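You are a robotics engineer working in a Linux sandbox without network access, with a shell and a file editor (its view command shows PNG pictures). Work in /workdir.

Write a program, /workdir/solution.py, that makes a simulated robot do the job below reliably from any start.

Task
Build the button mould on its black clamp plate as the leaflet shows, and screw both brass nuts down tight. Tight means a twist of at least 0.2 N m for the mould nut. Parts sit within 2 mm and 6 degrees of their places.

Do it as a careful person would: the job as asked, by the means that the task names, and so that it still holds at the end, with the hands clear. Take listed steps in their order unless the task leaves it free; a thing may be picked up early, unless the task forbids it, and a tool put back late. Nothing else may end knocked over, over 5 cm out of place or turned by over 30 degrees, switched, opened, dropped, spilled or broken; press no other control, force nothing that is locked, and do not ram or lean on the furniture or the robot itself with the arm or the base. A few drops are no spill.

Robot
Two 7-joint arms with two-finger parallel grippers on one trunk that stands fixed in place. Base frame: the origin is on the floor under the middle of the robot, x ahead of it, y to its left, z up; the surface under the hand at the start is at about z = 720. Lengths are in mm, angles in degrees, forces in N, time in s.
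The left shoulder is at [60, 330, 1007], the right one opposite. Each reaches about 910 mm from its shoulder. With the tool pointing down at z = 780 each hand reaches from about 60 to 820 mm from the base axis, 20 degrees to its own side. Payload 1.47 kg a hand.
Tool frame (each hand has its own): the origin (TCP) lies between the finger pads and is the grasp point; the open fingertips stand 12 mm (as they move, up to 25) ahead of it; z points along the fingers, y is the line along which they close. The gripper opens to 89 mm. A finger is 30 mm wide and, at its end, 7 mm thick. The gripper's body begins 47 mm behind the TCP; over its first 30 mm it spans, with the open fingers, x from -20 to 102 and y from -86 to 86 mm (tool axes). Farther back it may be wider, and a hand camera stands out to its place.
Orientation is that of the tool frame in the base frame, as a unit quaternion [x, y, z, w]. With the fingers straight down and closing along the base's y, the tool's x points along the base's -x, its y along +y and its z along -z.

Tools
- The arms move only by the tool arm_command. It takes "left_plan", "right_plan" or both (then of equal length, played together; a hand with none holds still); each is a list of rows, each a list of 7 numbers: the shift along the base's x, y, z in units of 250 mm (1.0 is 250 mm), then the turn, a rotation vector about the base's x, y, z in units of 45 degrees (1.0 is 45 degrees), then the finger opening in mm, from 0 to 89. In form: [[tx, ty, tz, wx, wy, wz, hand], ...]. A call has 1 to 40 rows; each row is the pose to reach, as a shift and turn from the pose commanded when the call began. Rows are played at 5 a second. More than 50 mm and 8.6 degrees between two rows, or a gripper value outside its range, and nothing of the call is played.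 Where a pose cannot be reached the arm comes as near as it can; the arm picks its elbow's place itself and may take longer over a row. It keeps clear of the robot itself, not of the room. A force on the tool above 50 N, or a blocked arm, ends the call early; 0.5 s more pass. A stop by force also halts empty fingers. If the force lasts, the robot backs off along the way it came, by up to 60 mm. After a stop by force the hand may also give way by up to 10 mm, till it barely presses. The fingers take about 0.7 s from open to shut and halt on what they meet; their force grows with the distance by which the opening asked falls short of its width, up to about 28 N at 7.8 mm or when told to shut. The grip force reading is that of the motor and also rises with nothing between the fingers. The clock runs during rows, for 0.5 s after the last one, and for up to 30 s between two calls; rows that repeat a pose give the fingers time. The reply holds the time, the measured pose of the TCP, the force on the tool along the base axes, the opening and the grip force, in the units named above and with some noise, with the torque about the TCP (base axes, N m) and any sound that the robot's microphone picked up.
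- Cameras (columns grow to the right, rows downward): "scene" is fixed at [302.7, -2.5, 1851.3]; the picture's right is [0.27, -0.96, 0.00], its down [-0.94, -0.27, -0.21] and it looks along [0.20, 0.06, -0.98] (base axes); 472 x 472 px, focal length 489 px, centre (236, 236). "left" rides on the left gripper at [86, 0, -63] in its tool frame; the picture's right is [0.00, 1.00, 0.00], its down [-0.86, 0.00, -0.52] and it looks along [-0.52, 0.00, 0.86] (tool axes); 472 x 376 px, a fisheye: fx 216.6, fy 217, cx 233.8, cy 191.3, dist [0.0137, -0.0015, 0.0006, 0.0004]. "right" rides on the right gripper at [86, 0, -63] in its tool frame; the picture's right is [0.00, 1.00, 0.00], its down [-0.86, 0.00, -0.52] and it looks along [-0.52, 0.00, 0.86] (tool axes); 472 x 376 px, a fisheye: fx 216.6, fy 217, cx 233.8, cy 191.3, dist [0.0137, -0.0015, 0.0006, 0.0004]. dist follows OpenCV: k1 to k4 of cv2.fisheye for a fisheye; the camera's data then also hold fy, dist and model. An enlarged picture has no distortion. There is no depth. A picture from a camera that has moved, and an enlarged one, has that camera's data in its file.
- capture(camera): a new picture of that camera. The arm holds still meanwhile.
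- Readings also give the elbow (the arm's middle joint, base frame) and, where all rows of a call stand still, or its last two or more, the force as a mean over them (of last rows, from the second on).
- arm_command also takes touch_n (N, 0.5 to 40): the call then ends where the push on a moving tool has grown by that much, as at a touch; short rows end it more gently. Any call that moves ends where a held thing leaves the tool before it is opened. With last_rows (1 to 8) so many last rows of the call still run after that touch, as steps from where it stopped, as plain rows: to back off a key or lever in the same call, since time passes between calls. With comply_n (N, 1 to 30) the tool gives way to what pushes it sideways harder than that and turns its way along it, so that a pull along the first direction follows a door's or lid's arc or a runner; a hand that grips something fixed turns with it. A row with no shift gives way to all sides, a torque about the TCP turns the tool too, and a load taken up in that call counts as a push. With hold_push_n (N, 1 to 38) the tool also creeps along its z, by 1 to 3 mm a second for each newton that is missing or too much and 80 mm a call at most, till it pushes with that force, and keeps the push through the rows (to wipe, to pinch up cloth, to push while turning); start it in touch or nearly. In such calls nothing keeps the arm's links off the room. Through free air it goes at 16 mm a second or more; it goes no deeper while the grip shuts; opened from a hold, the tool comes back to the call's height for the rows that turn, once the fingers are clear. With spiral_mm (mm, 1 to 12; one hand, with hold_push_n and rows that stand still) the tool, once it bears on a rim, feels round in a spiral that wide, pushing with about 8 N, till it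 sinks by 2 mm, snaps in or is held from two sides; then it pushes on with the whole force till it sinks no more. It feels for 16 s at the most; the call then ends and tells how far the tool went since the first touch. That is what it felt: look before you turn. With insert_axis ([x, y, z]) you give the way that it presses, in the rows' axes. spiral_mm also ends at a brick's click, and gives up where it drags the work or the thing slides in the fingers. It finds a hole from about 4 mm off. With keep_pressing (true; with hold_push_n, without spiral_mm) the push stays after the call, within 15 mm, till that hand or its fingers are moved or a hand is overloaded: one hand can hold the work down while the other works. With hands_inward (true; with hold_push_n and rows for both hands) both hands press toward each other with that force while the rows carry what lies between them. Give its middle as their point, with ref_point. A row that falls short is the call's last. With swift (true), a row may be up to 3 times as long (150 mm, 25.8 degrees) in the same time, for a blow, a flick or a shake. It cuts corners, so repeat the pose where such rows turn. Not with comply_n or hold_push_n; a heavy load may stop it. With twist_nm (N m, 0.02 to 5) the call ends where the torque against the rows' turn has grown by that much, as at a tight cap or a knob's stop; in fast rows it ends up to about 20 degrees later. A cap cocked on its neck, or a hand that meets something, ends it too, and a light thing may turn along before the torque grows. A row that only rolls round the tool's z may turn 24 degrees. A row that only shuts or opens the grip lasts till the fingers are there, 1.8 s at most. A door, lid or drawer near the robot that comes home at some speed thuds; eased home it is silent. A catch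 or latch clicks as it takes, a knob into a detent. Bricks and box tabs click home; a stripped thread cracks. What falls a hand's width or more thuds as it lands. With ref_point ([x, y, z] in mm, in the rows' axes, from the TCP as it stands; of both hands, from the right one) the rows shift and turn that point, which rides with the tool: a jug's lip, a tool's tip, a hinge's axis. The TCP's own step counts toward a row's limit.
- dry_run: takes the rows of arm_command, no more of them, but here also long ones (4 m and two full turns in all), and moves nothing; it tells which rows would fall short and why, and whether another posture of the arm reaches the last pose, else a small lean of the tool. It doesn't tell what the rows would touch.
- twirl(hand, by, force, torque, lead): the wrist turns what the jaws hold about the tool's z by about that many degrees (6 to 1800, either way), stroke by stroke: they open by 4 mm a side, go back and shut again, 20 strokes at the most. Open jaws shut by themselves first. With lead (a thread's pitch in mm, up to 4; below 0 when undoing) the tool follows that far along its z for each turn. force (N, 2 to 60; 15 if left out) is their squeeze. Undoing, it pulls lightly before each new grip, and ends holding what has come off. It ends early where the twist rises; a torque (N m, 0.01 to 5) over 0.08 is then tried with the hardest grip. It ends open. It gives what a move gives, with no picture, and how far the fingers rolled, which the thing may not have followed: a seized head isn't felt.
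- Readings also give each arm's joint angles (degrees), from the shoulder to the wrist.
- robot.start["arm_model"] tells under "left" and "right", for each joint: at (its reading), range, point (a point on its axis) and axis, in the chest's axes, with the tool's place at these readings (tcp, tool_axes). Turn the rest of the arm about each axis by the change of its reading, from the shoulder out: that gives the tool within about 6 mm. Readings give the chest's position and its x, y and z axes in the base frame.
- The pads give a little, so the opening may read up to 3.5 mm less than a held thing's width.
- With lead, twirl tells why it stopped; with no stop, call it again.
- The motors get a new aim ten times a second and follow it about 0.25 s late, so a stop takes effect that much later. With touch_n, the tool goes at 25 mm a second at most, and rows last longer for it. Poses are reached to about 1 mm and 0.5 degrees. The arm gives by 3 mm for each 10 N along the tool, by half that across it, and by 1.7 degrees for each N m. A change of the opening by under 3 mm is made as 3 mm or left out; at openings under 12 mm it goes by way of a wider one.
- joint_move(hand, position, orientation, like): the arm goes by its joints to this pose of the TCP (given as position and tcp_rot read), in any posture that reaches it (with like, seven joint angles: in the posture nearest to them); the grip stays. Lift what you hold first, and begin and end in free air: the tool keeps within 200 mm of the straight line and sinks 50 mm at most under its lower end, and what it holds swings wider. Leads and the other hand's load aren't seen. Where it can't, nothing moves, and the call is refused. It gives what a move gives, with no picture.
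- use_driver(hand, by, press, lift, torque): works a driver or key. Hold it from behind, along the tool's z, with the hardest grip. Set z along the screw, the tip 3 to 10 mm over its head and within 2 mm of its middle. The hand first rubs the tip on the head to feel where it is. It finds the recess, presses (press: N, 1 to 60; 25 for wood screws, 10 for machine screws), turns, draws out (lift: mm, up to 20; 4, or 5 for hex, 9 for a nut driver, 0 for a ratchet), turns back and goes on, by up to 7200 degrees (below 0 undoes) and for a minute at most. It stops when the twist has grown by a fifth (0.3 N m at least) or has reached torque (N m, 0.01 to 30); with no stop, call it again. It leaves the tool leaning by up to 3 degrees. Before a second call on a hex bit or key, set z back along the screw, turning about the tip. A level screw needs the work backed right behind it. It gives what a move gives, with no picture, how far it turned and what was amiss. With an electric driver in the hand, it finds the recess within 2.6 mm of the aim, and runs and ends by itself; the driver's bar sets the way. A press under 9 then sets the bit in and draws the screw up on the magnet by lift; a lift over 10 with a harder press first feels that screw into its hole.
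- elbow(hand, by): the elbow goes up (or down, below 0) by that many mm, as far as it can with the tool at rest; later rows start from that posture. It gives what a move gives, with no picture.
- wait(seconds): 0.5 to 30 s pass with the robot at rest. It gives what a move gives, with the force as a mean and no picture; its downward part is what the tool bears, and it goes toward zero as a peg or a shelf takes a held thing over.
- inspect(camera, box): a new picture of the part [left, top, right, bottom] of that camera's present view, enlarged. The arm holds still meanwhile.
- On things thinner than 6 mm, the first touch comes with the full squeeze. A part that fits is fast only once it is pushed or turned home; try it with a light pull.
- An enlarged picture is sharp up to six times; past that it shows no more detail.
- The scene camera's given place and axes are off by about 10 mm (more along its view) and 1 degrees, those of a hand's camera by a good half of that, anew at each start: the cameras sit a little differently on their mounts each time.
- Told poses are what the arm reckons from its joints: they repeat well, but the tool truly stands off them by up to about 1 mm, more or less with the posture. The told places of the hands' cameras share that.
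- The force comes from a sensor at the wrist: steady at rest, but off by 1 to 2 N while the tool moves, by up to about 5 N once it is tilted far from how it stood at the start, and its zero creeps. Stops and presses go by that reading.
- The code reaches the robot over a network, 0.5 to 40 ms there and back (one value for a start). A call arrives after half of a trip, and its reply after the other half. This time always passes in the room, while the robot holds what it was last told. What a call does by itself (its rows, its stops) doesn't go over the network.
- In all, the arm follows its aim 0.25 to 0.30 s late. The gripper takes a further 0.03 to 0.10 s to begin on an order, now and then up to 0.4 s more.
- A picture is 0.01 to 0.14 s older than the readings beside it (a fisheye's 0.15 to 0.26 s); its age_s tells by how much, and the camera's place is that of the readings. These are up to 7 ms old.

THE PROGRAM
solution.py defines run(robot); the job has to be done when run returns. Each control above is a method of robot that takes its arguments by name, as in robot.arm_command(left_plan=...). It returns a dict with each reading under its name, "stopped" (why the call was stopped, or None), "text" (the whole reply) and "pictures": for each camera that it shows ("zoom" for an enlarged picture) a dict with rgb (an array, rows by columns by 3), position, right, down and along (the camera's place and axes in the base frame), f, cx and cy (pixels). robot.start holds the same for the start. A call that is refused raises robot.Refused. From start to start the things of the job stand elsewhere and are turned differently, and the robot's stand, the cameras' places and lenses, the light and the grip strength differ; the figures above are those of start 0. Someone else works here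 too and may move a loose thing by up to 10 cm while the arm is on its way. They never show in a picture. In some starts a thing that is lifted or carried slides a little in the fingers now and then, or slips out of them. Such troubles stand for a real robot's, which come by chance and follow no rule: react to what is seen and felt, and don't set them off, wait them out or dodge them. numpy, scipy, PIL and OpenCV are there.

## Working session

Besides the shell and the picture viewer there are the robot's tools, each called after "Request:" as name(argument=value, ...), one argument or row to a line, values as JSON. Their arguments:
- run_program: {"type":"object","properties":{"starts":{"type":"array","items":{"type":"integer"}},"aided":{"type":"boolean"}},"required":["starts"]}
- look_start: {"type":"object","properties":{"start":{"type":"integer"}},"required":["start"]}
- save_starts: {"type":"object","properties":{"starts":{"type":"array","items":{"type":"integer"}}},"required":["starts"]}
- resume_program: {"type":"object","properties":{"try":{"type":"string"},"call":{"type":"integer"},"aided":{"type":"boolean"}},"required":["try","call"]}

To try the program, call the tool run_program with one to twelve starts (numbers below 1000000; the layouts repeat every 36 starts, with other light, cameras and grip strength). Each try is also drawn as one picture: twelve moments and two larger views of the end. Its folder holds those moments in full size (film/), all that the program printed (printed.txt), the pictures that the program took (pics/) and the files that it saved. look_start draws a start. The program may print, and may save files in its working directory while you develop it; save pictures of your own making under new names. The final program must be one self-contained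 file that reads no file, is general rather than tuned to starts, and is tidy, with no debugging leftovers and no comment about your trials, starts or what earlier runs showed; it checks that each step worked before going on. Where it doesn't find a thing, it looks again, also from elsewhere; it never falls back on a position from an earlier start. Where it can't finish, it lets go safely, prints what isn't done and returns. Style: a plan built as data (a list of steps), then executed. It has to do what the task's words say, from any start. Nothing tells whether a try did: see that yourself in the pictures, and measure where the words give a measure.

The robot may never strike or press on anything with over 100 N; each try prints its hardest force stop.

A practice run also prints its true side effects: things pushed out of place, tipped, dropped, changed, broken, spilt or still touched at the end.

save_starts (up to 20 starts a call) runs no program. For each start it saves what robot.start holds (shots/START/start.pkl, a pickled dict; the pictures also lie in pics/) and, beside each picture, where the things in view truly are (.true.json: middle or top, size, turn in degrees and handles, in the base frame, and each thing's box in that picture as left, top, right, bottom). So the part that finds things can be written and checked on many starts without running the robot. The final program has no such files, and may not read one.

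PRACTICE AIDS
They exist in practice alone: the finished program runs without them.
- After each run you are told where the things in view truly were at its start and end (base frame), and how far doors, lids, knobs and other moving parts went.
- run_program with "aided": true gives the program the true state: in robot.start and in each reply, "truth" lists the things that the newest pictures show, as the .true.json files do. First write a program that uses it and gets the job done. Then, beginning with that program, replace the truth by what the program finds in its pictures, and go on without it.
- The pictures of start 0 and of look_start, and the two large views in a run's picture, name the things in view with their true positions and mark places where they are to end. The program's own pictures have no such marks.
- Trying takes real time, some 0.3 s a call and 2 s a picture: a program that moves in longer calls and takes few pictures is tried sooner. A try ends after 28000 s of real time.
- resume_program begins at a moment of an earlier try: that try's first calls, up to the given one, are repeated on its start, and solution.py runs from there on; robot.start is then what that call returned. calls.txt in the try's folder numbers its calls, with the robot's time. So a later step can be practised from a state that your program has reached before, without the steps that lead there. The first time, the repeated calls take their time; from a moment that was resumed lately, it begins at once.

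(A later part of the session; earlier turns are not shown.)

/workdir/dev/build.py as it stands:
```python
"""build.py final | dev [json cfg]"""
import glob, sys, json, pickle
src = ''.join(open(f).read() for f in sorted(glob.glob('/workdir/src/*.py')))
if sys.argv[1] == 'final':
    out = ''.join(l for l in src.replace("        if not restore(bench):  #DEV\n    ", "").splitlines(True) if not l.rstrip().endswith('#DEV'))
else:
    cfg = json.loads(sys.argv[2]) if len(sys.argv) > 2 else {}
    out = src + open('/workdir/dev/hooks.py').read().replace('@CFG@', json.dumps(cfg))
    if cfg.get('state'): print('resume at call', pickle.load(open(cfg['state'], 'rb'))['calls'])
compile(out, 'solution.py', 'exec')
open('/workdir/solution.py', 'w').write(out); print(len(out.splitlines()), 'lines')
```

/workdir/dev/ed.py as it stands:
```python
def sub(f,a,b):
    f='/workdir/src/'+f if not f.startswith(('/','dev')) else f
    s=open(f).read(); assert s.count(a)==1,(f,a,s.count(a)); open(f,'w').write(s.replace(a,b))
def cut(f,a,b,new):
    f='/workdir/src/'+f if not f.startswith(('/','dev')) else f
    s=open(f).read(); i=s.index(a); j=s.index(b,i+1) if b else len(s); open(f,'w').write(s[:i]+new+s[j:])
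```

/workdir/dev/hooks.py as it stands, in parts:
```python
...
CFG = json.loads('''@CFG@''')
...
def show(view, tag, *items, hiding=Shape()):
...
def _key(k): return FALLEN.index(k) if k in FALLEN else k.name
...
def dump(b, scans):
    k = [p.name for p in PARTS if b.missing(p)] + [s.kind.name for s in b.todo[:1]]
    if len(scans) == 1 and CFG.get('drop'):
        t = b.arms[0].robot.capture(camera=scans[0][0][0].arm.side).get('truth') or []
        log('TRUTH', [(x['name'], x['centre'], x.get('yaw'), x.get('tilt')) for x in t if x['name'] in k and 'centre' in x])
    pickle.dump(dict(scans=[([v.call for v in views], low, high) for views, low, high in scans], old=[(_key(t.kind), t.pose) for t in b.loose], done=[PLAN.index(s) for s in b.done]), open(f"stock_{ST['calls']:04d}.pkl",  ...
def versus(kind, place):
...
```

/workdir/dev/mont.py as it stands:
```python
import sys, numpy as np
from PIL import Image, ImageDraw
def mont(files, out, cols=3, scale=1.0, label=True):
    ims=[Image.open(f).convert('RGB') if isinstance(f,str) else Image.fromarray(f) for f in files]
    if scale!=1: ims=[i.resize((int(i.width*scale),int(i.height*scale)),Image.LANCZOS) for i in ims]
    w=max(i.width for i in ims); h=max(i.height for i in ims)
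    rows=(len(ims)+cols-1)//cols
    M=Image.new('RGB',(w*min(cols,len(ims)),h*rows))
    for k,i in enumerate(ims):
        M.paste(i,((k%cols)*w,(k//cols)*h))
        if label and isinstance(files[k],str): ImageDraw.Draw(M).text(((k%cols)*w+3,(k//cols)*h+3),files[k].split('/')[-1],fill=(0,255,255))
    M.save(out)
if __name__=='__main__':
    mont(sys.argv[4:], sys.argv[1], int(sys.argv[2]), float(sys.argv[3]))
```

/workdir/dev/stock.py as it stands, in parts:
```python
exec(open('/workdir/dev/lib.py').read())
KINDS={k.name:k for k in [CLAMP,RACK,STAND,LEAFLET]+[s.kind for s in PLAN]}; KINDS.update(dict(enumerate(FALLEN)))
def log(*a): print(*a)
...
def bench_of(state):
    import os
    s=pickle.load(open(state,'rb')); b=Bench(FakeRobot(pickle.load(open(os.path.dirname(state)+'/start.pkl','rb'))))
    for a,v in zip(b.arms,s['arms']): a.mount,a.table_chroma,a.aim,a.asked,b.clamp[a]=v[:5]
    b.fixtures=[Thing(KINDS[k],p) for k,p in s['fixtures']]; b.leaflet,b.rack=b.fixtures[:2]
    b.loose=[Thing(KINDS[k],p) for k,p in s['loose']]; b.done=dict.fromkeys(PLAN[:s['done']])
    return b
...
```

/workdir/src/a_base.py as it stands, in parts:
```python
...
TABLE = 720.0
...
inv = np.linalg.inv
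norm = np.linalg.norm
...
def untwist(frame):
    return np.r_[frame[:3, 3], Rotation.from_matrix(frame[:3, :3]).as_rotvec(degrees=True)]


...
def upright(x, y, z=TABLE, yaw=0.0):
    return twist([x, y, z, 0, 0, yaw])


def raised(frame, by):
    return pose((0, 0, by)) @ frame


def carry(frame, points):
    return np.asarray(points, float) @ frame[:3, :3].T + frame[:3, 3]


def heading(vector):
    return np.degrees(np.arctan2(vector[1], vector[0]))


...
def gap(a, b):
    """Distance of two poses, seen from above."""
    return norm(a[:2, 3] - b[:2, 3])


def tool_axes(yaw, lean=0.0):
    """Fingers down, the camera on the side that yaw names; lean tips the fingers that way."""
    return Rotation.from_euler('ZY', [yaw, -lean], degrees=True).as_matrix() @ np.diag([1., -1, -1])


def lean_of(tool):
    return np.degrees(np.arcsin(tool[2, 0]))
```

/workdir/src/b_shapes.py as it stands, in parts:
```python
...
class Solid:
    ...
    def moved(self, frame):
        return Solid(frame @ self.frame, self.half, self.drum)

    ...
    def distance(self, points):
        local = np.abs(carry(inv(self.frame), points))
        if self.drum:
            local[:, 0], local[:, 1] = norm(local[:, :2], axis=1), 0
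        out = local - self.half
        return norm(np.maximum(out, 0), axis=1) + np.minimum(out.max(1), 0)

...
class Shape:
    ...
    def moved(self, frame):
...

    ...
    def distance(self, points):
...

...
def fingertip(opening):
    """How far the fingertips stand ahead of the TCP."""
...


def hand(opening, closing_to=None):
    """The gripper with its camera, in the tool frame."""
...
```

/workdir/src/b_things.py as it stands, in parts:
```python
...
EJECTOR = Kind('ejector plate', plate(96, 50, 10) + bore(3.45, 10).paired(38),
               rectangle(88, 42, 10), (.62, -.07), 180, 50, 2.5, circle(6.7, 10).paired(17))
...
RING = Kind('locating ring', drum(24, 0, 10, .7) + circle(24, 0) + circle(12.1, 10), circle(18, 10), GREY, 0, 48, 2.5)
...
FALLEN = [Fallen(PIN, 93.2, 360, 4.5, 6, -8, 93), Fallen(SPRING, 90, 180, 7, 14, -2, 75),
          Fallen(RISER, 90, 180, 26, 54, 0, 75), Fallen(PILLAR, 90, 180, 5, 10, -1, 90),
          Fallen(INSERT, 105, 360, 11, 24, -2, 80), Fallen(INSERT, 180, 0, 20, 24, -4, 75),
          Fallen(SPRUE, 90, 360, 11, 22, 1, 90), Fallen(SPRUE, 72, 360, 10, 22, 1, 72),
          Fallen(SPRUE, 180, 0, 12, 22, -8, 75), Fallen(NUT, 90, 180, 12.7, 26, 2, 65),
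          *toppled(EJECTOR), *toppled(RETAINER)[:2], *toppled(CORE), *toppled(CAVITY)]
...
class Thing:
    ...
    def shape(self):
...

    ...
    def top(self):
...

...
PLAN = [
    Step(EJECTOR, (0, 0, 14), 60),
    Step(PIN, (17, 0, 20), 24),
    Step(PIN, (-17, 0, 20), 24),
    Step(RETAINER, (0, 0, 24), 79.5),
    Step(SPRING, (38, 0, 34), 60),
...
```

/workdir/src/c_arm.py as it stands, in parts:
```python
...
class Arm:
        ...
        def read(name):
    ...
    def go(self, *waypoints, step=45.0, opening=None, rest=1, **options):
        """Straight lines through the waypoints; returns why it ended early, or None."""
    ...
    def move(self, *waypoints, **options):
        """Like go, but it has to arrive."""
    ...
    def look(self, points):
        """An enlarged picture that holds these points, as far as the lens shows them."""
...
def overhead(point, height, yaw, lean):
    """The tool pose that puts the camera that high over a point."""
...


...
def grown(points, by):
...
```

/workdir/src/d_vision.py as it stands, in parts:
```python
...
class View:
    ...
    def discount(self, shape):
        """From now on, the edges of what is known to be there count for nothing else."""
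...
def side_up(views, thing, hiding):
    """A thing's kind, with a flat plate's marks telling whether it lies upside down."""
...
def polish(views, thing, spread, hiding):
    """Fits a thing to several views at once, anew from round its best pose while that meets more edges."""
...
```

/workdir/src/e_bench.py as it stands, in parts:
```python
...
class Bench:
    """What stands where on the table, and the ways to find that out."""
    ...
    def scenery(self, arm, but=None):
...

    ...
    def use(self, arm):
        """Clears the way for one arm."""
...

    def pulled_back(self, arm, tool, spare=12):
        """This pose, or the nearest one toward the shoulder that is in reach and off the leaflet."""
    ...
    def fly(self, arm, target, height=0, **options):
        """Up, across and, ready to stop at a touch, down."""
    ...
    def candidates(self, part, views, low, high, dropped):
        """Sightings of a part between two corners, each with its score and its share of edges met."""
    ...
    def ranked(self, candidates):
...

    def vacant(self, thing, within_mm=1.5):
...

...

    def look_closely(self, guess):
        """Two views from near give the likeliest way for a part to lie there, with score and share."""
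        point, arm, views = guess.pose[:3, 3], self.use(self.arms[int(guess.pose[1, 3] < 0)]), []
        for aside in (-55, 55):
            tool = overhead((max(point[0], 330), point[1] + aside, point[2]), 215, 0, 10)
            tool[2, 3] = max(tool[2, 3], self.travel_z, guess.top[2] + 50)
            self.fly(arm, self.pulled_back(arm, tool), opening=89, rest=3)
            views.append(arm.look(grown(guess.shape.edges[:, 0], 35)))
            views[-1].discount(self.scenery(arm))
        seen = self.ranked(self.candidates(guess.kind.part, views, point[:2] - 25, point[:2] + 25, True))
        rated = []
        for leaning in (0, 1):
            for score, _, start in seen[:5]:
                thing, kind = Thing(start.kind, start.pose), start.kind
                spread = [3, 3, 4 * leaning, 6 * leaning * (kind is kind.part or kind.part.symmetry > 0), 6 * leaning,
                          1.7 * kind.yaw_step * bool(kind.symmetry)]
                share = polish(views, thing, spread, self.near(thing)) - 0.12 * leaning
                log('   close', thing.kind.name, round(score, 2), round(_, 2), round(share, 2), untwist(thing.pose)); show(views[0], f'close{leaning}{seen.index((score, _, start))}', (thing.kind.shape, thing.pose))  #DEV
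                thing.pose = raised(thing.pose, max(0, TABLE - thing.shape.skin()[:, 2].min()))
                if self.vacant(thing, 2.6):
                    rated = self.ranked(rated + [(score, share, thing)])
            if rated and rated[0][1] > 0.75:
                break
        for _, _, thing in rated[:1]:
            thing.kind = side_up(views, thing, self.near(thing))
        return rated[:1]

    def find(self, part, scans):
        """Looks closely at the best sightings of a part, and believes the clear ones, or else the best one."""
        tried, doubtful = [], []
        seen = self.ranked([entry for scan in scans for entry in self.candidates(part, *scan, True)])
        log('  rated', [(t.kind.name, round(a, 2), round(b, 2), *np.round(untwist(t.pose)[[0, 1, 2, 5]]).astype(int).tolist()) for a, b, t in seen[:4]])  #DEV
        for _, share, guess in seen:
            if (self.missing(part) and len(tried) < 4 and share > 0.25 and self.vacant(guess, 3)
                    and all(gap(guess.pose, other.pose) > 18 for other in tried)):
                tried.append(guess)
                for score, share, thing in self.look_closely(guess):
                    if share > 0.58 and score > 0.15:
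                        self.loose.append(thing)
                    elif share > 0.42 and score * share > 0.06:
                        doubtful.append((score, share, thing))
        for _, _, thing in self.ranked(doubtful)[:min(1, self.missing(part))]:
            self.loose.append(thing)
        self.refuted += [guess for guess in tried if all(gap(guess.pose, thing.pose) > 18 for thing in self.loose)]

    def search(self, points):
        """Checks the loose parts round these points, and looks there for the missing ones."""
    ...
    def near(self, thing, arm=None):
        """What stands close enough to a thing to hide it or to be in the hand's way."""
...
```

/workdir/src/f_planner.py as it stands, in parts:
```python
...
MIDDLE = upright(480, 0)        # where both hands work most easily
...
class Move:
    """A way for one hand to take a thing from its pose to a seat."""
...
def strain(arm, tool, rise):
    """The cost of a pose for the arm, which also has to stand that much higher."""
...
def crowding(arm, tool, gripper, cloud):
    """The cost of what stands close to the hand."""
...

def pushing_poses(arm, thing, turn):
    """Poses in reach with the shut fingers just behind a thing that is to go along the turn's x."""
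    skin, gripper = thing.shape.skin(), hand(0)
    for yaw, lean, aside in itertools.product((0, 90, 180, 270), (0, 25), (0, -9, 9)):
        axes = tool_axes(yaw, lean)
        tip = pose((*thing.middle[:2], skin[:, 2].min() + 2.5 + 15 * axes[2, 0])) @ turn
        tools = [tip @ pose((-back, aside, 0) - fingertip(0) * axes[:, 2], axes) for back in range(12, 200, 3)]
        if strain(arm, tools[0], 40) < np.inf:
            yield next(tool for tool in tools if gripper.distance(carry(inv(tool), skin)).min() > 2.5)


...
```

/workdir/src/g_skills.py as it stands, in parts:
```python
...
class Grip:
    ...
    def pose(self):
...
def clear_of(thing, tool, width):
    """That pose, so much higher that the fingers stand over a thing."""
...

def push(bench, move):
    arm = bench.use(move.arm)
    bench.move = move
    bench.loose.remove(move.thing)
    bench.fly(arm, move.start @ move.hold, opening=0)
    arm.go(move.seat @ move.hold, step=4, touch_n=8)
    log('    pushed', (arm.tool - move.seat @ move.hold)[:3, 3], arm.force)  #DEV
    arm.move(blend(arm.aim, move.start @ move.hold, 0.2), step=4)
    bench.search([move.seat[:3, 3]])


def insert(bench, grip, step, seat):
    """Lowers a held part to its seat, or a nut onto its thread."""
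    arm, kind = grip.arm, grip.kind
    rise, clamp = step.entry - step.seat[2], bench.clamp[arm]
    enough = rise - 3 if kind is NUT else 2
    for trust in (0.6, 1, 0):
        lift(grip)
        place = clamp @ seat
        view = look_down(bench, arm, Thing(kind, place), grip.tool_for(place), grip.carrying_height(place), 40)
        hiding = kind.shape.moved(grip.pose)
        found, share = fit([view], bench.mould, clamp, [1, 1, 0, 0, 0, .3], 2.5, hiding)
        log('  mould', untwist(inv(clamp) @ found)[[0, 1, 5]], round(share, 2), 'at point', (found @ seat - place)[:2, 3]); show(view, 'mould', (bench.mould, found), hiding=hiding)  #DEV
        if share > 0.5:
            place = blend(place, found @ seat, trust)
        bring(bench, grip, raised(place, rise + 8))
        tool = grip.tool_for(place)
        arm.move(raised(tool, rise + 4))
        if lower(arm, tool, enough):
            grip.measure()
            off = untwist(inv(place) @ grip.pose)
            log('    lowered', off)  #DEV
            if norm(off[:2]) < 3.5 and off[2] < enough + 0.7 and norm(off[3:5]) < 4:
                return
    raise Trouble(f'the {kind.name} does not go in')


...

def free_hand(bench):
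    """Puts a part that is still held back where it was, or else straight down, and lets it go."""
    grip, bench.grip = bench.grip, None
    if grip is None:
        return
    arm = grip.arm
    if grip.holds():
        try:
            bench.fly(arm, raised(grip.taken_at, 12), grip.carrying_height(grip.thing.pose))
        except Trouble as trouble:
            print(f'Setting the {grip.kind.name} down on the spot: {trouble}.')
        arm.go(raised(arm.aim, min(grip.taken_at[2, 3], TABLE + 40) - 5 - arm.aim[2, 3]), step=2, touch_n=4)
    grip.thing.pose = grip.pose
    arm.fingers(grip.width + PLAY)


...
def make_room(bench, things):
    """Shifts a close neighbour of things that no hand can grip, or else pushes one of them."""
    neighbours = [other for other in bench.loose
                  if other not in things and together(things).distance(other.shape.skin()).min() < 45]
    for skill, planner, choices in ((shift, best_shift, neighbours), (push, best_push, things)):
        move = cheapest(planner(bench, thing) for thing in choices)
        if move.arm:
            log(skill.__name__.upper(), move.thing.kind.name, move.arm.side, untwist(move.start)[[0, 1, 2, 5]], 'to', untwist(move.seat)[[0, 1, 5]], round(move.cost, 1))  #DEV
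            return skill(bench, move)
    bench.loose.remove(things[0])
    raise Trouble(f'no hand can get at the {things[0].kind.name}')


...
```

```bash
cd /workdir; cat > /tmp/e.py <<'E'
import sys; sys.path.insert(0,'/workdir/dev')
from ed import *
cut('f_planner.py','def pushing_poses',None,'''def pressing_poses(arm, thing, cloud):
    """The easiest poses with the shut fingers on top of a thing, each after its cost."""
    skin, gripper, rated = thing.shape.skin(), hand(0), []
    for along, aside, yaw, lean in itertools.product((0, -.5, .5), (0, -5, 5), range(0, 360, 30), (0, 25)):
        axes = tool_axes(heading(thing.pose[:, 0]) + yaw, lean)
        point = carry(thing.pose, (along * thing.kind.size, aside, 0))
        under = skin[norm((skin - point)[:, :2], axis=1) < 8]
        tool = pose((*point[:2], under[:, 2].max(initial=0)) - fingertip(0) * axes[:, 2] + 15 * np.sign(lean) * axes[:, 0], axes)
        cost = strain(arm, tool, 40) + 4 * abs(along) + abs(aside) / 2 + lean / 8
        if cost < np.inf and len(under):
            rated.append((cost, tool))
    rated = [(cost + crowding(arm, tool, gripper, cloud), tool) for cost, tool in rated]
    return sorted(rated, key=lambda entry: entry[0])[:8]


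def best_drag(bench, thing):
    """The easiest way to drag a thing to where it has more room or is nearer."""
    def merit(way):
        return min(thing.shape.moved(way).distance(walls).min(), 30) - gap(way @ thing.pose, MIDDLE) / 10
    best, cloud, ways = Move(), bench.scenery(bench.arms[0], thing).skin(), []
    walls = cloud[(cloud[:, 2] > thing.shape.skin()[:, 2].min() + 3) & (norm(cloud - thing.top, axis=1) < 200)]
    least = min(thing.shape.distance(walls).min(), 0) - 1
    for bearing, count in itertools.product(range(0, 360, 15), (3, 6)):
        way = [pose(by * upright(0, 0, 0, bearing)[:3, 0]) for by in range(10, 10 * count + 1, 10)]
        if all(thing.shape.moved(step).distance(walls).min() > least for step in way):
            ways.append((merit(way[-1]) - merit(pose()), way))
    for arm in bench.arms:
        for (cost, tool), (gain, way) in itertools.product(pressing_poses(arm, thing, cloud), ways):
            if gain > 4 and cost - gain < best.cost:
                cost = max(cost, *(strain(arm, step @ tool, 40) + crowding(arm, step @ tool, hand(0), cloud) for step in way))
                if cost - gain < best.cost:
                    best = Move(cost - gain, arm, thing, thing.pose, way[-1] @ thing.pose, inv(thing.pose) @ tool)
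    return best
''')
sub('f_planner.py',".distance(walls).min(), 30)",".distance(walls).min(initial=30), 30)")
sub('f_planner.py',"return min(thing.shape.moved(way).distance(walls).min(initial=30), 30) -","return thing.shape.moved(way).distance(walls).min(initial=30) -")
sub('f_planner.py',"least = min(thing.shape.distance(walls).min(), 0) - 1","least = thing.shape.distance(walls).min(initial=0) - 1")
sub('f_planner.py',".distance(walls).min() > least",".distance(walls).min(initial=0) > least")
cut('g_skills.py','def push(','def insert','''def drag(bench, move):
    arm, thing = bench.use(move.arm), move.thing
    bench.move, tool = move, move.start @ move.hold
    bench.fly(arm, clear_of(thing, tool, 0), opening=0)
    bench.loose.remove(thing)
    arm.go(raised(tool, -8), step=1.3, touch_n=3, rest=0)
    arm.go(move.seat @ inv(move.start) @ arm.aim, step=4, hold_push_n=4 + thing.kind.part.size / 10, insert_axis=[0, 0, -1])
    log('    dragged', (arm.tool - move.seat @ move.hold)[:3, 3], arm.force)  #DEV
    arm.aim = arm.tool
    arm.move(raised(arm.aim, 15), step=5)
    bench.search([move.seat[:3, 3]])


''')
sub('g_skills.py','''"""Shifts a close neighbour of things that no hand can grip, or else pushes one of them."""''','''"""Drags one of these things, which no hand can grip, into the open, or else shifts a close neighbour."""''')
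sub('g_skills.py','((shift, best_shift, neighbours), (push, best_push, things))','((drag, best_drag, things), (shift, best_shift, neighbours))')
sub('dev/drops.py',"'PUSH'","'DRAG'")
E
python /tmp/e.py; cat > /tmp/a.py <<'E'
exec(open('/workdir/dev/stock.py').read())
b=bench_of('runs/029_start2/state_00.pkl')
t=[t for t in b.loose if t.kind is EJECTOR][0]; t.pose=upright(534,16,yaw=88)
t0=time.time(); m=best_drag(b,t); print(m.cost,untwist(m.seat),untwist(m.hold),time.time()-t0)
t.pose=upright(300,-400)
for k,p in ((FALLEN[0],upright(556,16,yaw=90)),(FALLEN[1],upright(555,16,yaw=90)),(FALLEN[3],upright(557,16,yaw=90)),(RING,upright(538,16)),(RING,upright(683,0))):
    t=Thing(k,p); t0=time.time(); m=best_drag(b,t); print(k.name,m.cost,m.arm and (untwist(m.seat)[:3],m.hold[:3,3],lean_of(m.hold)),time.time()-t0)
E
python /tmp/a.py; for s in 3 10; do grep -E "TRUTH|stock|TROUBLE|LIFT|SHIFT|STEP|shut|overhead|hover|TOUCH" runs/029_start$s/log.txt | sed "s/ plate//g; s/'//g" | cut -c1-170 | grep -B7 -m2 "missed the"; done
```

```text
-17.253107401654713 [518.47 -41.96 720.     0.     0.    88.  ] [  0.     0.    34.21 173.87 -46.59   0.  ] 4.3622705936431885
fallen ejector pin -24.41660810296471 (array([504.04, -14.  , 720.  ]), array([ 1.68,  7.91, 35.92]), np.float64(25.0)) 5.877050399780273
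fallen return spring -28.47325359300545 (array([497.04,   0.47, 720.  ]), array([ 2.91,  6.68, 42.01]), np.float64(24.999999999999996)) 4.205644845962524
fallen guide pillar -24.264139084571752 (array([505.04, -14.  , 720.  ]), array([ 1.68,  7.91, 38.28]), np.float64(25.0)) 5.6310813426971436
locating ring -34.24409216628222 (array([486.04, -14.  , 720.  ]), array([ 0.  ,  0.  , 34.21]), np.float64(0.0)) 5.6238415241241455
locating ring inf None 4.473865270614624
[761 1599]   overhead [-1.11  0.3  -0.71] 0.76
[764 1605]   hover [-2.66 -0.45 -0.11] 0.8
[766 1609]   shut 50.0 [-0.41 -0.09 -0.71 -0.11 -0.05  0.13] [-0.3  0.3 -0.2] [-0.03 -0.09 -0.01]
[775 1627] SHIFT fallen ejector pin right [643.06 -77.75   3.1 ] lean 20 to [340.  30.  60.]
[777 1632]   overhead [-0.36  0.61  2.42] 0.59
[780 1639]   hover [1.73 0.18 3.39] 0.5
[782 1644]   shut 0.0 [ 0.35 -0.04 -0.47 -0.06 -0.13 -0.11] [-0.4  0.4 -0.5] [-0.03 -0.08 -0.01]
[783 1645] TROUBLE the fingers missed the fallen ejector pin
[789 1647] TRUTH []
[789 1647] stock 17 of 17 gone [] new []
[789 1647] SHIFT fallen ejector pin right [643.37 -77.2    8.17] lean 20 to [340.  30.  60.]
[791 1653]   overhead [-0.97  0.04  1.85] 0.59
[794 1661]   hover [ 0.99 -0.03 -0.97] 0.5
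[796 1665]   shut 0.0 [ 0.82 -0.39 -2.22 -0.04  0.11  0.18] [-0.3  0.1  2.3] [-0.03 -0.13 -0.02]
[797 1666] TROUBLE the fingers missed the fallen ejector pin
[1079 2282]   overhead [-0.05  0.01  0.03] 1.0
[1082 2289]   hover [ 0.03  0.5  -0.01] 1.0
[1084 2293]   shut 50.0 [-0.53  0.24  0.14  0.18  0.21 -0.18] [-0.3 -0.2 -0.4] [ 0.02 -0.04  0.02]
[1093 2309] SHIFT fallen ejector pin left [588.09 107.04 113.75] lean 10 to [ 475. -165.  -60.]
[1096 2323]   overhead [0.55 0.14 0.59] 0.67
[1099 2331]   hover [-0.46 -2.62  3.86] 0.63
[1101 2334]   shut 9.2 [ 0.47  0.17  0.39  0.08 -0.03 -0.19] [2.4 0.5 0.2] [-0.03  0.09  0.08]
[1102 2336] TROUBLE the fingers missed the fallen ejector pin
```

```bash
cd /workdir; python - <<'E'
import sys; sys.path.insert(0,'/workdir/dev')
from ed import *
sub('f_planner.py','range(0, 360, 15), (3, 6))','range(0, 360, 15), (2, 4, 7, 10))')
sub('f_planner.py','for by in range(10, 10 * count + 1, 10)]','for by in range(15, 15 * count + 1, 15)]')
sub('f_planner.py','ways.append((merit(way[-1]) - merit(pose()), way))','ways.append((merit(way[-1]) - merit(pose()) - count / 2, way))')
E
ls runs/029_start3/ov | awk -F_ '$1>=700 && $1<=800' | tr '\n' ' '; ls runs/029_start10/ov | awk -F_ '$1>=1030 && $1<=1110' | tr '\n' ' '; grep -E "close|stock|TRUTH" runs/029_start3/log.txt | awk -F'[][ ]' '$2>690 && $2<776' | cut -c1-200 | tail; python dev/mont.py /tmp/o.png 4 0.6 runs/029_start3/ov/0777_over.jpg runs/029_start3/ov/0780_hover.jpg runs/029_start10/ov/1096_over.jpg runs/029_start10/ov/1099_hover.jpg
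```

```text
0702_close00.jpg 0702_close01.jpg 0702_close02.jpg 0702_close03.jpg 0706_over.jpg 0709_hover.jpg 0712_note.jpg 0732_close00.jpg 0732_close01.jpg 0732_close02.jpg 0736_over.jpg 0739_hover.jpg 0742_note.jpg 0746_hand.jpg 0761_over.jpg 0764_hover.jpg 0767_note.jpg 0771_hand.jpg 0777_over.jpg 0780_hover.jpg 0791_over.jpg 0794_hover.jpg 1061_close00.jpg 1061_close01.jpg 1061_close02.jpg 1061_close10.jpg 1061_close11.jpg 1061_close12.jpg 1066_close00.jpg 1066_close01.jpg 1066_close02.jpg 1066_close03.jpg 1066_close10.jpg 1066_close11.jpg 1066_close12.jpg 1066_close13.jpg 1070_close00.jpg 1070_close01.jpg 1070_close02.jpg 1070_close03.jpg 1070_close10.jpg 1070_close11.jpg 1070_close12.jpg 1070_close13.jpg 1074_close00.jpg 1074_close01.jpg 1074_close02.jpg 1074_close03.jpg 1074_close10.jpg 1074_close11.jpg 1074_close12.jpg 1074_close13.jpg 1079_over.jpg 1082_hover.jpg 1085_note.jpg 1089_hand.jpg 1096_over.jpg 1099_hover.jpg 1110_over.jpg [704 1464]    close guide pillar 0.09 0.42 0.43 [ 343.37 -167.38  720.      0.      0.      0.  ]
[704 1464]    close guide pillar 0.1 0.71 0.66 [ 342.37 -154.34  720.      0.      0.      0.  ]
[704 1464] stock 17 of 17 gone ['guide pillar'] new [('fallen guide pillar', 341, -150, 720, 104)]
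[730 1526] TRUTH []
[734 1534]    close guide pillar 0.17 0.71 0.61 [ 342.73 -155.82  720.      0.      0.      0.  ]
[734 1534]    close fallen guide pillar 0.43 0.76 0.82 [ 340.98 -149.55  720.      0.      0.    103.48]
[734 1534]    close guide pillar 0.19 0.71 0.6 [ 340.79 -147.85  720.      0.      0.      0.  ]
[734 1534] stock 17 of 17 gone [] new [('fallen guide pillar', 341, -150, 720, 103)]
[759 1589] TRUTH []
[759 1589] stock 17 of 17 gone [] new []
```

View /tmp/o.png

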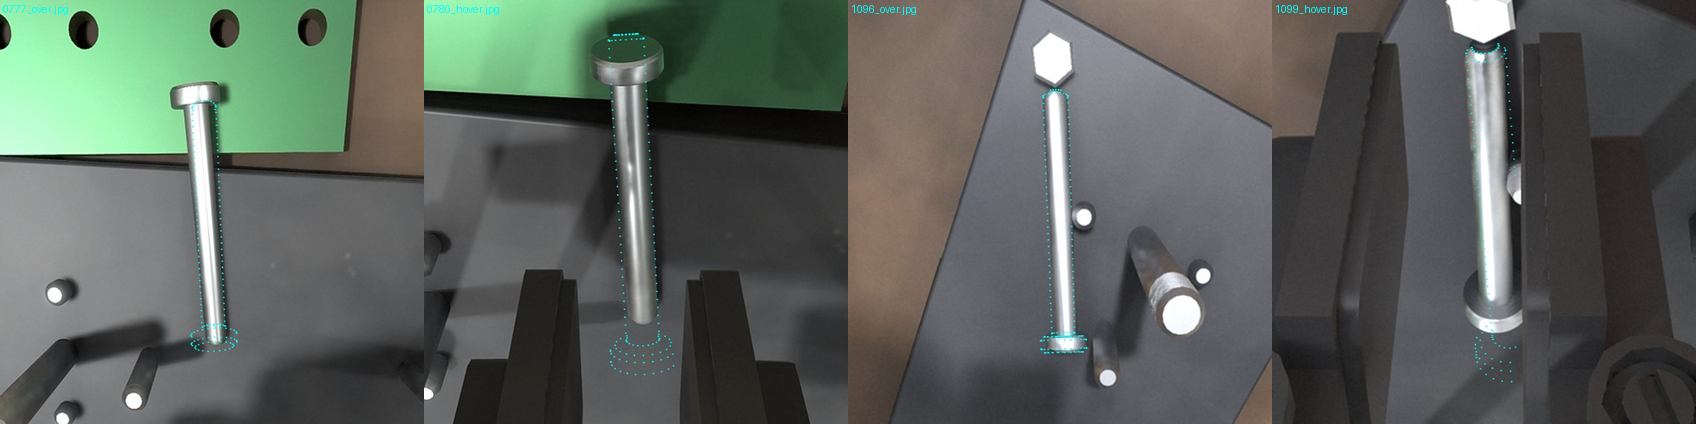

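```bash
cd /workdir; cat > /tmp/e.py <<'E'
import sys; sys.path.insert(0,'/workdir/dev')
from ed import *
cut('e_bench.py','    def look_closely','    def find(self','''    def look_closely(self, guess):
        """Three views from near, of a part that seems to lie there."""
        point, arm, views = guess.pose[:3, 3], self.use(self.arms[int(guess.pose[1, 3] < 0)]), []
        for ahead, aside in ((20, -55), (-65, 0), (20, 55)):
            tool = overhead((max(point[0], 380) + ahead, point[1] + aside, point[2]), 215, 0, 15)
            tool[2, 3] = max(tool[2, 3], self.travel_z, guess.top[2] + 50)
            self.fly(arm, self.pulled_back(arm, tool), opening=89, rest=3)
            views.append(arm.look(grown(guess.shape.edges[:, 0], 35)))
            views[-1].discount(self.scenery(arm))
        return views

    def make_out(self, guess, views):
        """The likeliest way for a part to lie near a guess, if there is one, with score and share."""
        point = guess.pose[:2, 3]
        seen = self.ranked(self.candidates(guess.kind.part, views, point - 25, point + 25, True))
        rated = []
        for leaning in (0, 1):
            for score, _, start in seen[:5]:
                thing, kind = Thing(start.kind, start.pose), start.kind
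                spread = [3, 3, 4 * leaning, 6 * leaning * (kind is kind.part or kind.part.symmetry > 0), 6 * leaning,
                          1.7 * kind.yaw_step * bool(kind.symmetry)]
                share = polish(views, thing, spread, self.near(thing)) - 0.12 * leaning
                thing.pose = raised(thing.pose, max(0, TABLE - thing.shape.skin()[:, 2].min()))
                if self.vacant(thing, 2.6):
                    rated = self.ranked(rated + [(score, share, thing)])
            if rated and rated[0][1] > 0.75:
                break
        for _, _, thing in rated[:1]:
            thing.kind = side_up(views, thing, self.near(thing))
        return rated[:1]

''')
sub('e_bench.py','in self.look_closely(guess):','in self.make_out(guess, self.look_closely(guess)):')
sub('g_skills.py','''        free_hand(bench)
        seat =''','''        if move.thing.astray and move.thing in bench.loose:
            bench.loose.remove(move.thing)
        free_hand(bench)
        seat =''')
open('/workdir/dev/hooks.py','a').write('''_make_out = Bench.make_out
def _mo(self, guess, views):
    r = _make_out(self, guess, views); name = guess.kind.part.name
    t = [x for x in ST['truth'] or [] if x['name'] == name and 'centre' in x and norm(np.array(x['centre'][:2]) - guess.pose[:2, 3]) < 70]
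    pickle.dump(dict(guess=(_key(guess.kind), guess.pose), views=[v.call for v in views], old=[(_key(x.kind), x.pose) for x in self.loose], done=[PLAN.index(s) for s in self.done],
                     refuted=[(_key(x.kind), x.pose) for x in self.refuted], fixtures=[(x.kind.name, x.pose) for x in self.fixtures], truth=t), open(f"close_{ST['calls']:04d}.pkl", 'wb'))
    for score, share, x in r:
        part = x.pose @ x.kind.rest; show(views[0], 'close', (x.kind.shape, x.pose), hiding=self.near(x))
        log('   close', x.kind.name, round(score, 2), round(share, 2), carry(part, (0, 0, x.kind.part.height / 2)).round(), round(np.degrees(np.arccos(np.clip(part[2, 2], -1, 1)))), 'true', [(y['centre'], y.get('tilt')) for y in t])
    r or log('   close none', name, guess.pose[:3, 3], 'true', [(y['centre'], y.get('tilt')) for y in t])
    return r
Bench.make_out = _mo
''')
sub('dev/hooks.py',"if len(scans) == 1 and CFG.get('drop'):","if len(scans) == 1 and CFG.get('drop') and ST['truth']:")
sub('dev/hooks.py',"old=[(_key(t.kind), t.pose) for t in b.loose], done=","old=[(_key(t.kind), t.pose) for t in b.loose], fixtures=[(x.kind.name, x.pose) for x in b.fixtures], done=")
E
python /tmp/e.py; python dev/build.py dev '{"drop":["plate"],"repeat":2,"near":[5,100],"attempts":5,"stop":14}'
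```

```text
1936 lines
```

Request:
run_program(
  starts=[38,39,43,45],
  aided=true,
)

```text
start 38: the program ran to its end; ended at 2809 s after 1083 calls; force stops 0; side effects: none; picture: runs/034_start38/film.png
truly, at the start (base frame, mm): ejector plate middle [341.0, 48.0, 725.0], turned 178.0 degrees; retainer plate middle [524.0, 405.0, 725.0], turned 15.0 degrees; core plate middle [629.0, 237.0, 729.0], turned -91.0 degrees; cavity plate middle [609.0, -319.0, 731.0], turned -11.0 degrees; riser block middle [768.0, 174.0, 738.0], turned 164.0 degrees; ejector pin middle [735.0, 82.0, 754.0], turned -90.0 degrees; return spring middle [685.0, -186.0, 728.0], turned 30.0 degrees; core insert middle [427.0, -146.0, 730.0], turned -15.0 degrees; guide pillar middle [511.0, 261.0, 738.0], turned -36.0 degrees; riser block middle [708.0, 321.0, 738.0], turned -88.0 degrees; ejector pin middle [735.0, 34.0, 754.0], turned -90.0 degrees; return spring middle [559.0, 343.0, 728.0], turned -100.0 degrees; core insert middle [756.0, -193.0, 730.0], turned -155.0 degrees; guide pillar middle [571.0, 186.0, 738.0], turned -45.0 degrees; sprue bush middle [530.0, -113.0, 737.0], turned -11.0 degrees; locating ring middle [608.0, -193.0, 725.0], turned -73.0 degrees
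truly, at the end (base frame, mm): ejector plate middle [610.0, 0.0, 739.0], turned -90.0 degrees; retainer plate middle [633.0, 1.0, 758.0], turned -88.0 degrees; core plate middle [629.0, 237.0, 729.0], turned -91.0 degrees; cavity plate middle [609.0, -319.0, 731.0], turned -11.0 degrees; riser block middle [768.0, 174.0, 738.0], turned 164.0 degrees; ejector pin middle [632.0, 18.0, 757.0], turned -85.0 degrees; return spring middle [685.0, -186.0, 728.0], turned 30.0 degrees; core insert middle [427.0, -146.0, 730.0], turned -15.0 degrees; guide pillar middle [511.0, 261.0, 738.0], turned -36.0 degrees; riser block middle [708.0, 321.0, 738.0], turned -88.0 degrees; ejector pin middle [633.0, -16.0, 757.0], turned -105.0 degrees; return spring middle [559.0, 343.0, 728.0], turned -100.0 degrees; core insert middle [756.0, -193.0, 730.0], turned -155.0 degrees; guide pillar middle [571.0, 186.0, 738.0], turned -45.0 degrees; sprue bush middle [530.0, -113.0, 737.0], turned -11.0 degrees; locating ring middle [608.0, -193.0, 725.0], turned -73.0 degrees
Trouble with the ejector plate: the left hand did not get there (injected drop).
Trouble with the ejector plate: the right hand did not get there (injected drop).
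Trouble with the retainer plate: the left hand did not get there (injected drop).
Trouble with the ejector pin: something is in the way of the fingers at the fallen retainer plate.
Trouble with the ejector pin: the fallen retainer plate has moved.
Trouble with the ejector pin: something is in the way of the fingers at the fallen retainer plate.
Trouble with the ejector pin: the fingers missed the fallen retainer plate.
Trouble with the ejector pin: something is in the way of the fingers at the fallen retainer plate.
Giving up: the ejector pin could not be fitted.
Not done: the ejector pin at (17, 0, 20) on the clamp plate.
Not done: the ejector pin at (-17, 0, 20) on the clamp plate.
Not done: the retainer plate at (0, 0, 24) on the clamp plate.
Not done: the return spring at (38, 0, 34) on the clamp plate.
Not done: the return spring at (-38, 0, 34) on the clamp plate.
Not done: the riser block at (63, 0, 14) on the clamp plate.
Not done: the riser block at (-63, 0, 14) on the clamp plate.
Not done: the core plate at (0, 0, 50) on the clamp plate.
Not done: the core insert at (17, 0, 60) on the clamp plate.
Not done: the core insert at (-17, 0, 60) on the clamp plate.
Not done: the guide pillar at (49, 16, 54) on the clamp plate.
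Not done: the guide pillar at (-49, -16, 54) on the clamp plate.
Not done: the cavity plate at (0, 0, 68) on the clamp plate.
Not done: the sprue bush at (0, 0, 68) on the clamp plate.
Not done: the locating ring at (0, 0, 90) on the clamp plate.
Not done: the mould nut at (63, 0, 90) on the clamp plate.
Not done: the mould nut at (-63, 0, 90) on the clamp plate.

start 39: the program ran to its end; ended at 2457 s after 1141 calls; force stops 0; side effects: none; picture: runs/034_start39/film.png
truly, at the start (base frame, mm): ejector plate middle [492.0, 25.0, 725.0], turned 7.0 degrees; retainer plate middle [726.0, 291.0, 725.0], turned -131.0 degrees; core plate middle [599.0, 260.0, 729.0], turned 80.0 degrees; cavity plate middle [607.0, -361.0, 731.0], turned -159.0 degrees; riser block middle [362.0, 128.0, 738.0], turned 146.0 degrees; ejector pin middle [735.0, -18.0, 754.0], turned -90.0 degrees; return spring middle [488.0, -206.0, 728.0], turned 168.0 degrees; core insert middle [609.0, -248.0, 730.0], turned -13.0 degrees; guide pillar middle [619.0, 39.0, 738.0], turned 98.0 degrees; riser block middle [474.0, 111.0, 738.0], turned -93.0 degrees; ejector pin middle [735.0, -66.0, 754.0], turned -90.0 degrees; return spring middle [400.0, -9.0, 728.0], turned 37.0 degrees; core insert middle [754.0, -412.0, 730.0], turned -15.0 degrees; guide pillar middle [519.0, -121.0, 738.0], turned 82.0 degrees; sprue bush middle [362.0, -376.0, 737.0], turned 9.0 degrees; locating ring middle [436.0, -304.0, 725.0], turned 137.0 degrees
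truly, at the end (base frame, mm): ejector plate middle [575.0, -106.0, 739.0], turned -89.0 degrees; retainer plate middle [610.0, -99.0, 748.0], turned -90.0 degrees; core plate middle [599.0, 260.0, 729.0], turned 80.0 degrees; cavity plate middle [607.0, -361.0, 731.0], turned -159.0 degrees; riser block middle [610.0, -37.0, 752.0], turned 90.0 degrees; ejector pin middle [610.0, -116.0, 764.0], turned -33.0 degrees; return spring middle [610.0, -138.0, 761.0], turned -118.0 degrees; core insert middle [609.0, -248.0, 730.0], turned -13.0 degrees; guide pillar middle [475.0, 195.0, 738.0], turned 141.0 degrees; riser block middle [474.0, 115.0, 738.0], turned -95.0 degrees; ejector pin middle [610.0, -82.0, 764.0], turned -56.0 degrees; return spring middle [610.0, -62.0, 761.0], turned -8.0 degrees; core insert middle [754.0, -412.0, 730.0], turned -15.0 degrees; guide pillar middle [518.0, -123.0, 738.0], turned 64.0 degrees; sprue bush middle [362.0, -376.0, 737.0], turned 9.0 degrees; locating ring middle [436.0, -304.0, 725.0], turned 137.0 degrees
Trouble with the ejector plate: the ejector plate has moved.
Trouble with the ejector plate: the left hand did not get there (injected drop).
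Trouble with the retainer plate: the left hand did not get there (injected drop).
Trouble with the retainer plate: the fingers missed the guide pillar.
Trouble with the retainer plate: the left hand did not get there (injected drop).
Trouble with the riser block: the riser block does not go in.
Trouble with the riser block: the riser block does not go in.
Trouble with the riser block: the riser block does not go in.
Trouble with the riser block: the riser block does not go in.
Trouble with the riser block: the riser block does not go in.
Giving up: the riser block could not be fitted.
Not done: the riser block at (-63, 0, 14) on the clamp plate.
Not done: the core plate at (0, 0, 50) on the clamp plate.
Not done: the core insert at (17, 0, 60) on the clamp plate.
Not done: the core insert at (-17, 0, 60) on the clamp plate.
Not done: the guide pillar at (49, 16, 54) on the clamp plate.
Not done: the guide pillar at (-49, -16, 54) on the clamp plate.
Not done: the cavity plate at (0, 0, 68) on the clamp plate.
Not done: the sprue bush at (0, 0, 68) on the clamp plate.
Not done: the locating ring at (0, 0, 90) on the clamp plate.
Not done: the mould nut at (63, 0, 90) on the clamp plate.
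Not done: the mould nut at (-63, 0, 90) on the clamp plate.

start 43: the program ran to its end; ended at 3184 s after 1218 calls; force stops 0; side effects: none; picture: runs/034_start43/film.png
truly, at the start (base frame, mm): ejector plate middle [625.0, 293.0, 725.0], turned 142.0 degrees; retainer plate middle [446.0, 361.0, 725.0], turned 102.0 degrees; core plate middle [515.0, 183.0, 729.0], turned -98.0 degrees; cavity plate middle [594.0, -214.0, 731.0], turned 100.0 degrees; riser block middle [356.0, 162.0, 738.0], turned -26.0 degrees; ejector pin middle [735.0, 82.0, 754.0], turned -90.0 degrees; return spring middle [747.0, 320.0, 728.0], turned 64.0 degrees; core insert middle [692.0, 53.0, 730.0], turned 55.0 degrees; guide pillar middle [687.0, -101.0, 738.0], turned -172.0 degrees; riser block middle [671.0, 166.0, 738.0], turned 93.0 degrees; return spring middle [410.0, 253.0, 728.0], turned -62.0 degrees; core insert middle [702.0, -297.0, 730.0], turned 105.0 degrees; guide pillar middle [734.0, 142.0, 738.0], turned -101.0 degrees; sprue bush middle [612.0, 152.0, 737.0], turned -91.0 degrees; locating ring middle [374.0, -285.0, 725.0], turned -124.0 degrees; mould nut middle [754.0, -267.0, 727.0], turned 141.0 degrees
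truly, at the end (base frame, mm): ejector plate middle [503.0, 33.0, 735.0], turned -97.0 degrees; retainer plate middle [514.0, 8.0, 725.0], turned 90.0 degrees; core plate middle [515.0, 183.0, 729.0], turned -98.0 degrees; cavity plate middle [594.0, -214.0, 731.0], turned 100.0 degrees; riser block middle [356.0, 162.0, 738.0], turned -26.0 degrees; ejector pin middle [610.0, -17.0, 764.0], turned 54.0 degrees; return spring middle [747.0, 320.0, 728.0], turned 64.0 degrees; core insert middle [692.0, 53.0, 730.0], turned 55.0 degrees; guide pillar middle [687.0, -101.0, 738.0], turned -172.0 degrees; riser block middle [671.0, 166.0, 738.0], turned 93.0 degrees; ejector pin middle [610.0, 17.0, 764.0], turned 124.0 degrees; return spring middle [410.0, 253.0, 728.0], turned -62.0 degrees; core insert middle [702.0, -297.0, 730.0], turned 105.0 degrees; guide pillar middle [734.0, 142.0, 738.0], turned -101.0 degrees; sprue bush middle [612.0, 152.0, 737.0], turned -91.0 degrees; locating ring middle [374.0, -285.0, 725.0], turned -124.0 degrees
Trouble with the ejector plate: the left hand did not get there (injected drop).
Trouble with the ejector plate: the right hand did not get there (injected drop).
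Trouble with the retainer plate: the left hand did not get there (injected drop).
Trouble with the ejector pin: the fallen ejector pin is not where it was.
Trouble with the retainer plate: the left hand did not get there (injected drop).
Trouble with the retainer plate: the fallen retainer plate has moved.
Trouble with the ejector pin: the fallen retainer plate has moved.
Trouble with the ejector pin: the fallen retainer plate is not where it was.
Trouble with the ejector pin: the fingers missed the fallen retainer plate.
Trouble with the ejector pin: the ejector pin has moved.
Trouble with the ejector pin: the fingers missed the fallen retainer plate.
Trouble with the ejector pin: the ejector pin has moved.
Trouble with the ejector pin: the ejector pin has moved.
Giving up: the ejector pin could not be fitted.
Not done: the ejector pin at (17, 0, 20) on the clamp plate.
Not done: the ejector pin at (-17, 0, 20) on the clamp plate.
Not done: the retainer plate at (0, 0, 24) on the clamp plate.
Not done: the return spring at (38, 0, 34) on the clamp plate.
Not done: the return spring at (-38, 0, 34) on the clamp plate.
Not done: the riser block at (63, 0, 14) on the clamp plate.
Not done: the riser block at (-63, 0, 14) on the clamp plate.
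Not done: the core plate at (0, 0, 50) on the clamp plate.
Not done: the core insert at (17, 0, 60) on the clamp plate.
Not done: the core insert at (-17, 0, 60) on the clamp plate.
Not done: the guide pillar at (49, 16, 54) on the clamp plate.
Not done: the guide pillar at (-49, -16, 54) on the clamp plate.
Not done: the cavity plate at (0, 0, 68) on the clamp plate.
Not done: the sprue bush at (0, 0, 68) on the clamp plate.
Not done: the locating ring at (0, 0, 90) on the clamp plate.
Not done: the mould nut at (63, 0, 90) on the clamp plate.
Not done: the mould nut at (-63, 0, 90) on the clamp plate.

start 45: the program ran to its end; ended at 680 s after 383 calls; force stops 0; side effects: none; picture: runs/034_start45/film.png
truly, at the start (base frame, mm): ejector plate middle [752.0, 382.0, 725.0], turned 166.0 degrees; retainer plate middle [433.0, 271.0, 725.0], turned -162.0 degrees; core plate middle [585.0, 348.0, 729.0], turned -47.0 degrees; cavity plate middle [595.0, -347.0, 731.0], turned 127.0 degrees; riser block middle [419.0, 169.0, 738.0], turned 174.0 degrees; ejector pin middle [735.0, 132.0, 754.0], turned -90.0 degrees; return spring middle [556.0, 247.0, 728.0], turned 178.0 degrees; core insert middle [715.0, 208.0, 730.0], turned -54.0 degrees; guide pillar middle [663.0, -200.0, 738.0], turned 110.0 degrees; riser block middle [648.0, 490.0, 738.0], turned -119.0 degrees; ejector pin middle [735.0, 84.0, 754.0], turned -90.0 degrees; return spring middle [595.0, 224.0, 728.0], turned 31.0 degrees; core insert middle [504.0, 171.0, 730.0], turned -93.0 degrees; guide pillar middle [700.0, -204.0, 738.0], turned 59.0 degrees; sprue bush middle [552.0, 187.0, 737.0], turned -35.0 degrees; locating ring middle [467.0, -113.0, 725.0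], turned 153.0 degrees
truly, at the end (base frame, mm): ejector plate middle [694.0, 35.0, 733.0], turned 90.0 degrees; retainer plate middle [433.0, 271.0, 725.0], turned -162.0 degrees; core plate middle [585.0, 348.0, 729.0], turned -47.0 degrees; cavity plate middle [595.0, -347.0, 731.0], turned 127.0 degrees; riser block middle [419.0, 169.0, 738.0], turned 174.0 degrees; ejector pin middle [735.0, 132.0, 754.0], turned -90.0 degrees; return spring middle [556.0, 247.0, 728.0], turned 178.0 degrees; core insert middle [715.0, 208.0, 730.0], turned -54.0 degrees; guide pillar middle [663.0, -200.0, 738.0], turned 110.0 degrees; riser block middle [648.0, 490.0, 738.0], turned -119.0 degrees; ejector pin middle [475.0, 59.0, 750.0], turned 27.0 degrees; return spring middle [595.0, 224.0, 728.0], turned 31.0 degrees; core insert middle [504.0, 171.0, 730.0], turned -93.0 degrees; guide pillar middle [700.0, -204.0, 738.0], turned 59.0 degrees; sprue bush middle [552.0, 187.0, 737.0], turned -35.0 degrees; locating ring middle [467.0, -113.0, 725.0], turned 153.0 degrees
Trouble with the ejector plate: the left hand did not get there (injected drop).
Trouble with the ejector plate: no hand can get at the ejector plate.
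Trouble with the ejector plate: no hand can get at the ejector plate.
Trouble with the ejector plate: no hand can get at the ejector plate.
Trouble with the ejector plate: no hand can get at the ejector plate.
Trouble with the ejector plate: no hand can get at the ejector plate.
Giving up: the ejector plate could not be fitted.
Not done: the ejector plate at (0, 0, 14) on the clamp plate.
Not done: the ejector pin at (17, 0, 20) on the clamp plate.
Not done: the ejector pin at (-17, 0, 20) on the clamp plate.
Not done: the retainer plate at (0, 0, 24) on the clamp plate.
Not done: the return spring at (38, 0, 34) on the clamp plate.
Not done: the return spring at (-38, 0, 34) on the clamp plate.
Not done: the riser block at (63, 0, 14) on the clamp plate.
Not done: the riser block at (-63, 0, 14) on the clamp plate.
Not done: the core plate at (0, 0, 50) on the clamp plate.
Not done: the core insert at (17, 0, 60) on the clamp plate.
Not done: the core insert at (-17, 0, 60) on the clamp plate.
Not done: the guide pillar at (49, 16, 54) on the clamp plate.
Not done: the guide pillar at (-49, -16, 54) on the clamp plate.
Not done: the cavity plate at (0, 0, 68) on the clamp plate.
Not done: the sprue bush at (0, 0, 68) on the clamp plate.
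Not done: the locating ring at (0, 0, 90) on the clamp plate.
Not done: the mould nut at (63, 0, 90) on the clamp plate.
Not done: the mould nut at (-63, 0, 90) on the clamp plate.
```

```bash
cd /workdir; python dev/drops.py runs/034_*
```

```text
== runs/034_start38
#0@73 DROP[610,10,870] | true[506,-5,725]t180 | (Fplate,507,-5,720,100) | LIFT | true[430,90,768]t90 | LIFT | DROP[571,-50,869] | true[543,-36,734]t15 | (plate,544,-36,729,75)
#3@249 DROP[610,0,867] | R:pin False False | R:pin False False | true[634,-1,758]t59 | (Fretainerplate,618,0,752,91) | (Fretainerplate,615,-3,746,-89),(pin,625,-58,743,0) | LIFT | T:something is in the wa | true[632,-1,758]t58 | (Fretainerplate,616,-4,752,90) | (Fretainerplate,616,-1,748,90) | LIFT | T:has moved | true[632,-1,758]t58 | (Fretainerplate,616,-4,752,-90) | (Fretainerplate,616,-4,748,90) | LIFT | T:something is in the wa | true[632,-1,758]t58 | (Fretainerplate,616,0,752,-90) | (Fretainerplate,614,5,755,-90) | LIFT | T:the fingers missed  | true[635,0,758]t58 | (Fretainerplate,619,1,752,-89),(Fpin,657,-25,734,91) | (Fretainerplate,616,-1,745,91),(Fpin,657,-22,734,90) | LIFT | T:something is in the wa | GIVING
== runs/034_start39
#0@76 T:has moved | (plate,434,60,720,6) | DROP[610,-90,870] | R:plate True True
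#3@161 DROP[616,-26,870] | true[671,45,732]t164 | (pillar,611,-155,734,0) | SHIFT | T:the fingers missed  | true[671,45,732]t164 | DROP[610,-70,870] | R:pin False False | R:pin False False | true[671,45,732]t164 | (retainerplate,671,47,727,169),(Fpin,496,-114,720,178),(Fpin,448,-157,720,115) | LIFT | SHIFT | LIFT | DRAG | (retainerplate,584,91,720,175),(Fpillar,672,85,720,47) | LIFT
#7@808 T:does not go in | (riserblock,475,114,720,87) | T:does not go in | (riserblock,475,114,720,86) | T:does not go in | (riserblock,474,114,720,86) | T:does not go in | (riserblock,474,113,720,85) | T:does not go in | GIVING
== runs/034_start43
#0@73 DROP[610,56,870] | true[626,9,766]t35 | (plate,625,14,755,93) | DROP[627,11,894] | true[661,1,739]t9 | (plate,660,1,734,22)
#3@221 DROP[610,0,867] | R:pin False False | R:pin False False | (Fpin,629,-39,747,-48) | (Fpin,624,-8,748,-63) | SHIFT | SHIFT | T:is not where it was | (Fpin,465,-146,729,-20),(Fpin,446,-122,730,-34) | SHIFT | LIFT | LIFT | (pin,354,18,720,0) | DROP[580,37,867] | R:pin False True | true[532,-8,725]t180 | (retainerplate,532,-8,720,91) | DRAG | true[520,-2,725]t180 | (retainerplate,520,-2,720,91) | DRAG | true[514,8,725]t180 | (Fretainerplate,535,15,725,0) | LIFT | T:has moved | R:pin False False | true[514,8,725]t180 | (Fretainerplate,534,9,720,90),(pin,610,-17,744,0) | LIFT | T:has moved | true[514,8,725]t180 | (Fretainerplate,534,9,720,90) | LIFT | T:is not where it was | true[514,8,725]t180 | (Fretainerplate,534,5,723,-90) | LIFT | T:the fingers missed  | R:pin False True | true[514,8,725]t180 | (pin,610,17,744,0) | SHIFT | T:has moved | true[514,8,725]t180 | (Fretainerplate,534,9,722,-90),
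== runs/034_start45
#0@73 DROP[610,60,870] | true[694,35,733]t20 | (plate,695,35,729,89),(Fpin,769,83,730,-3) | SHIFT | true[694,35,733]t20 | LIFT | true[694,35,733]t20 | T:no hand can get at  | true[694,35,733]t20 | (plate,695,35,729,89) | T:no hand can get at  | (plate,695,35,729,89) | T:no hand can get at  | (plate,695,35,729,89) | T:no hand can get at  | (plate,695,35,729,89) | T:no hand can get at  | GIVING
```

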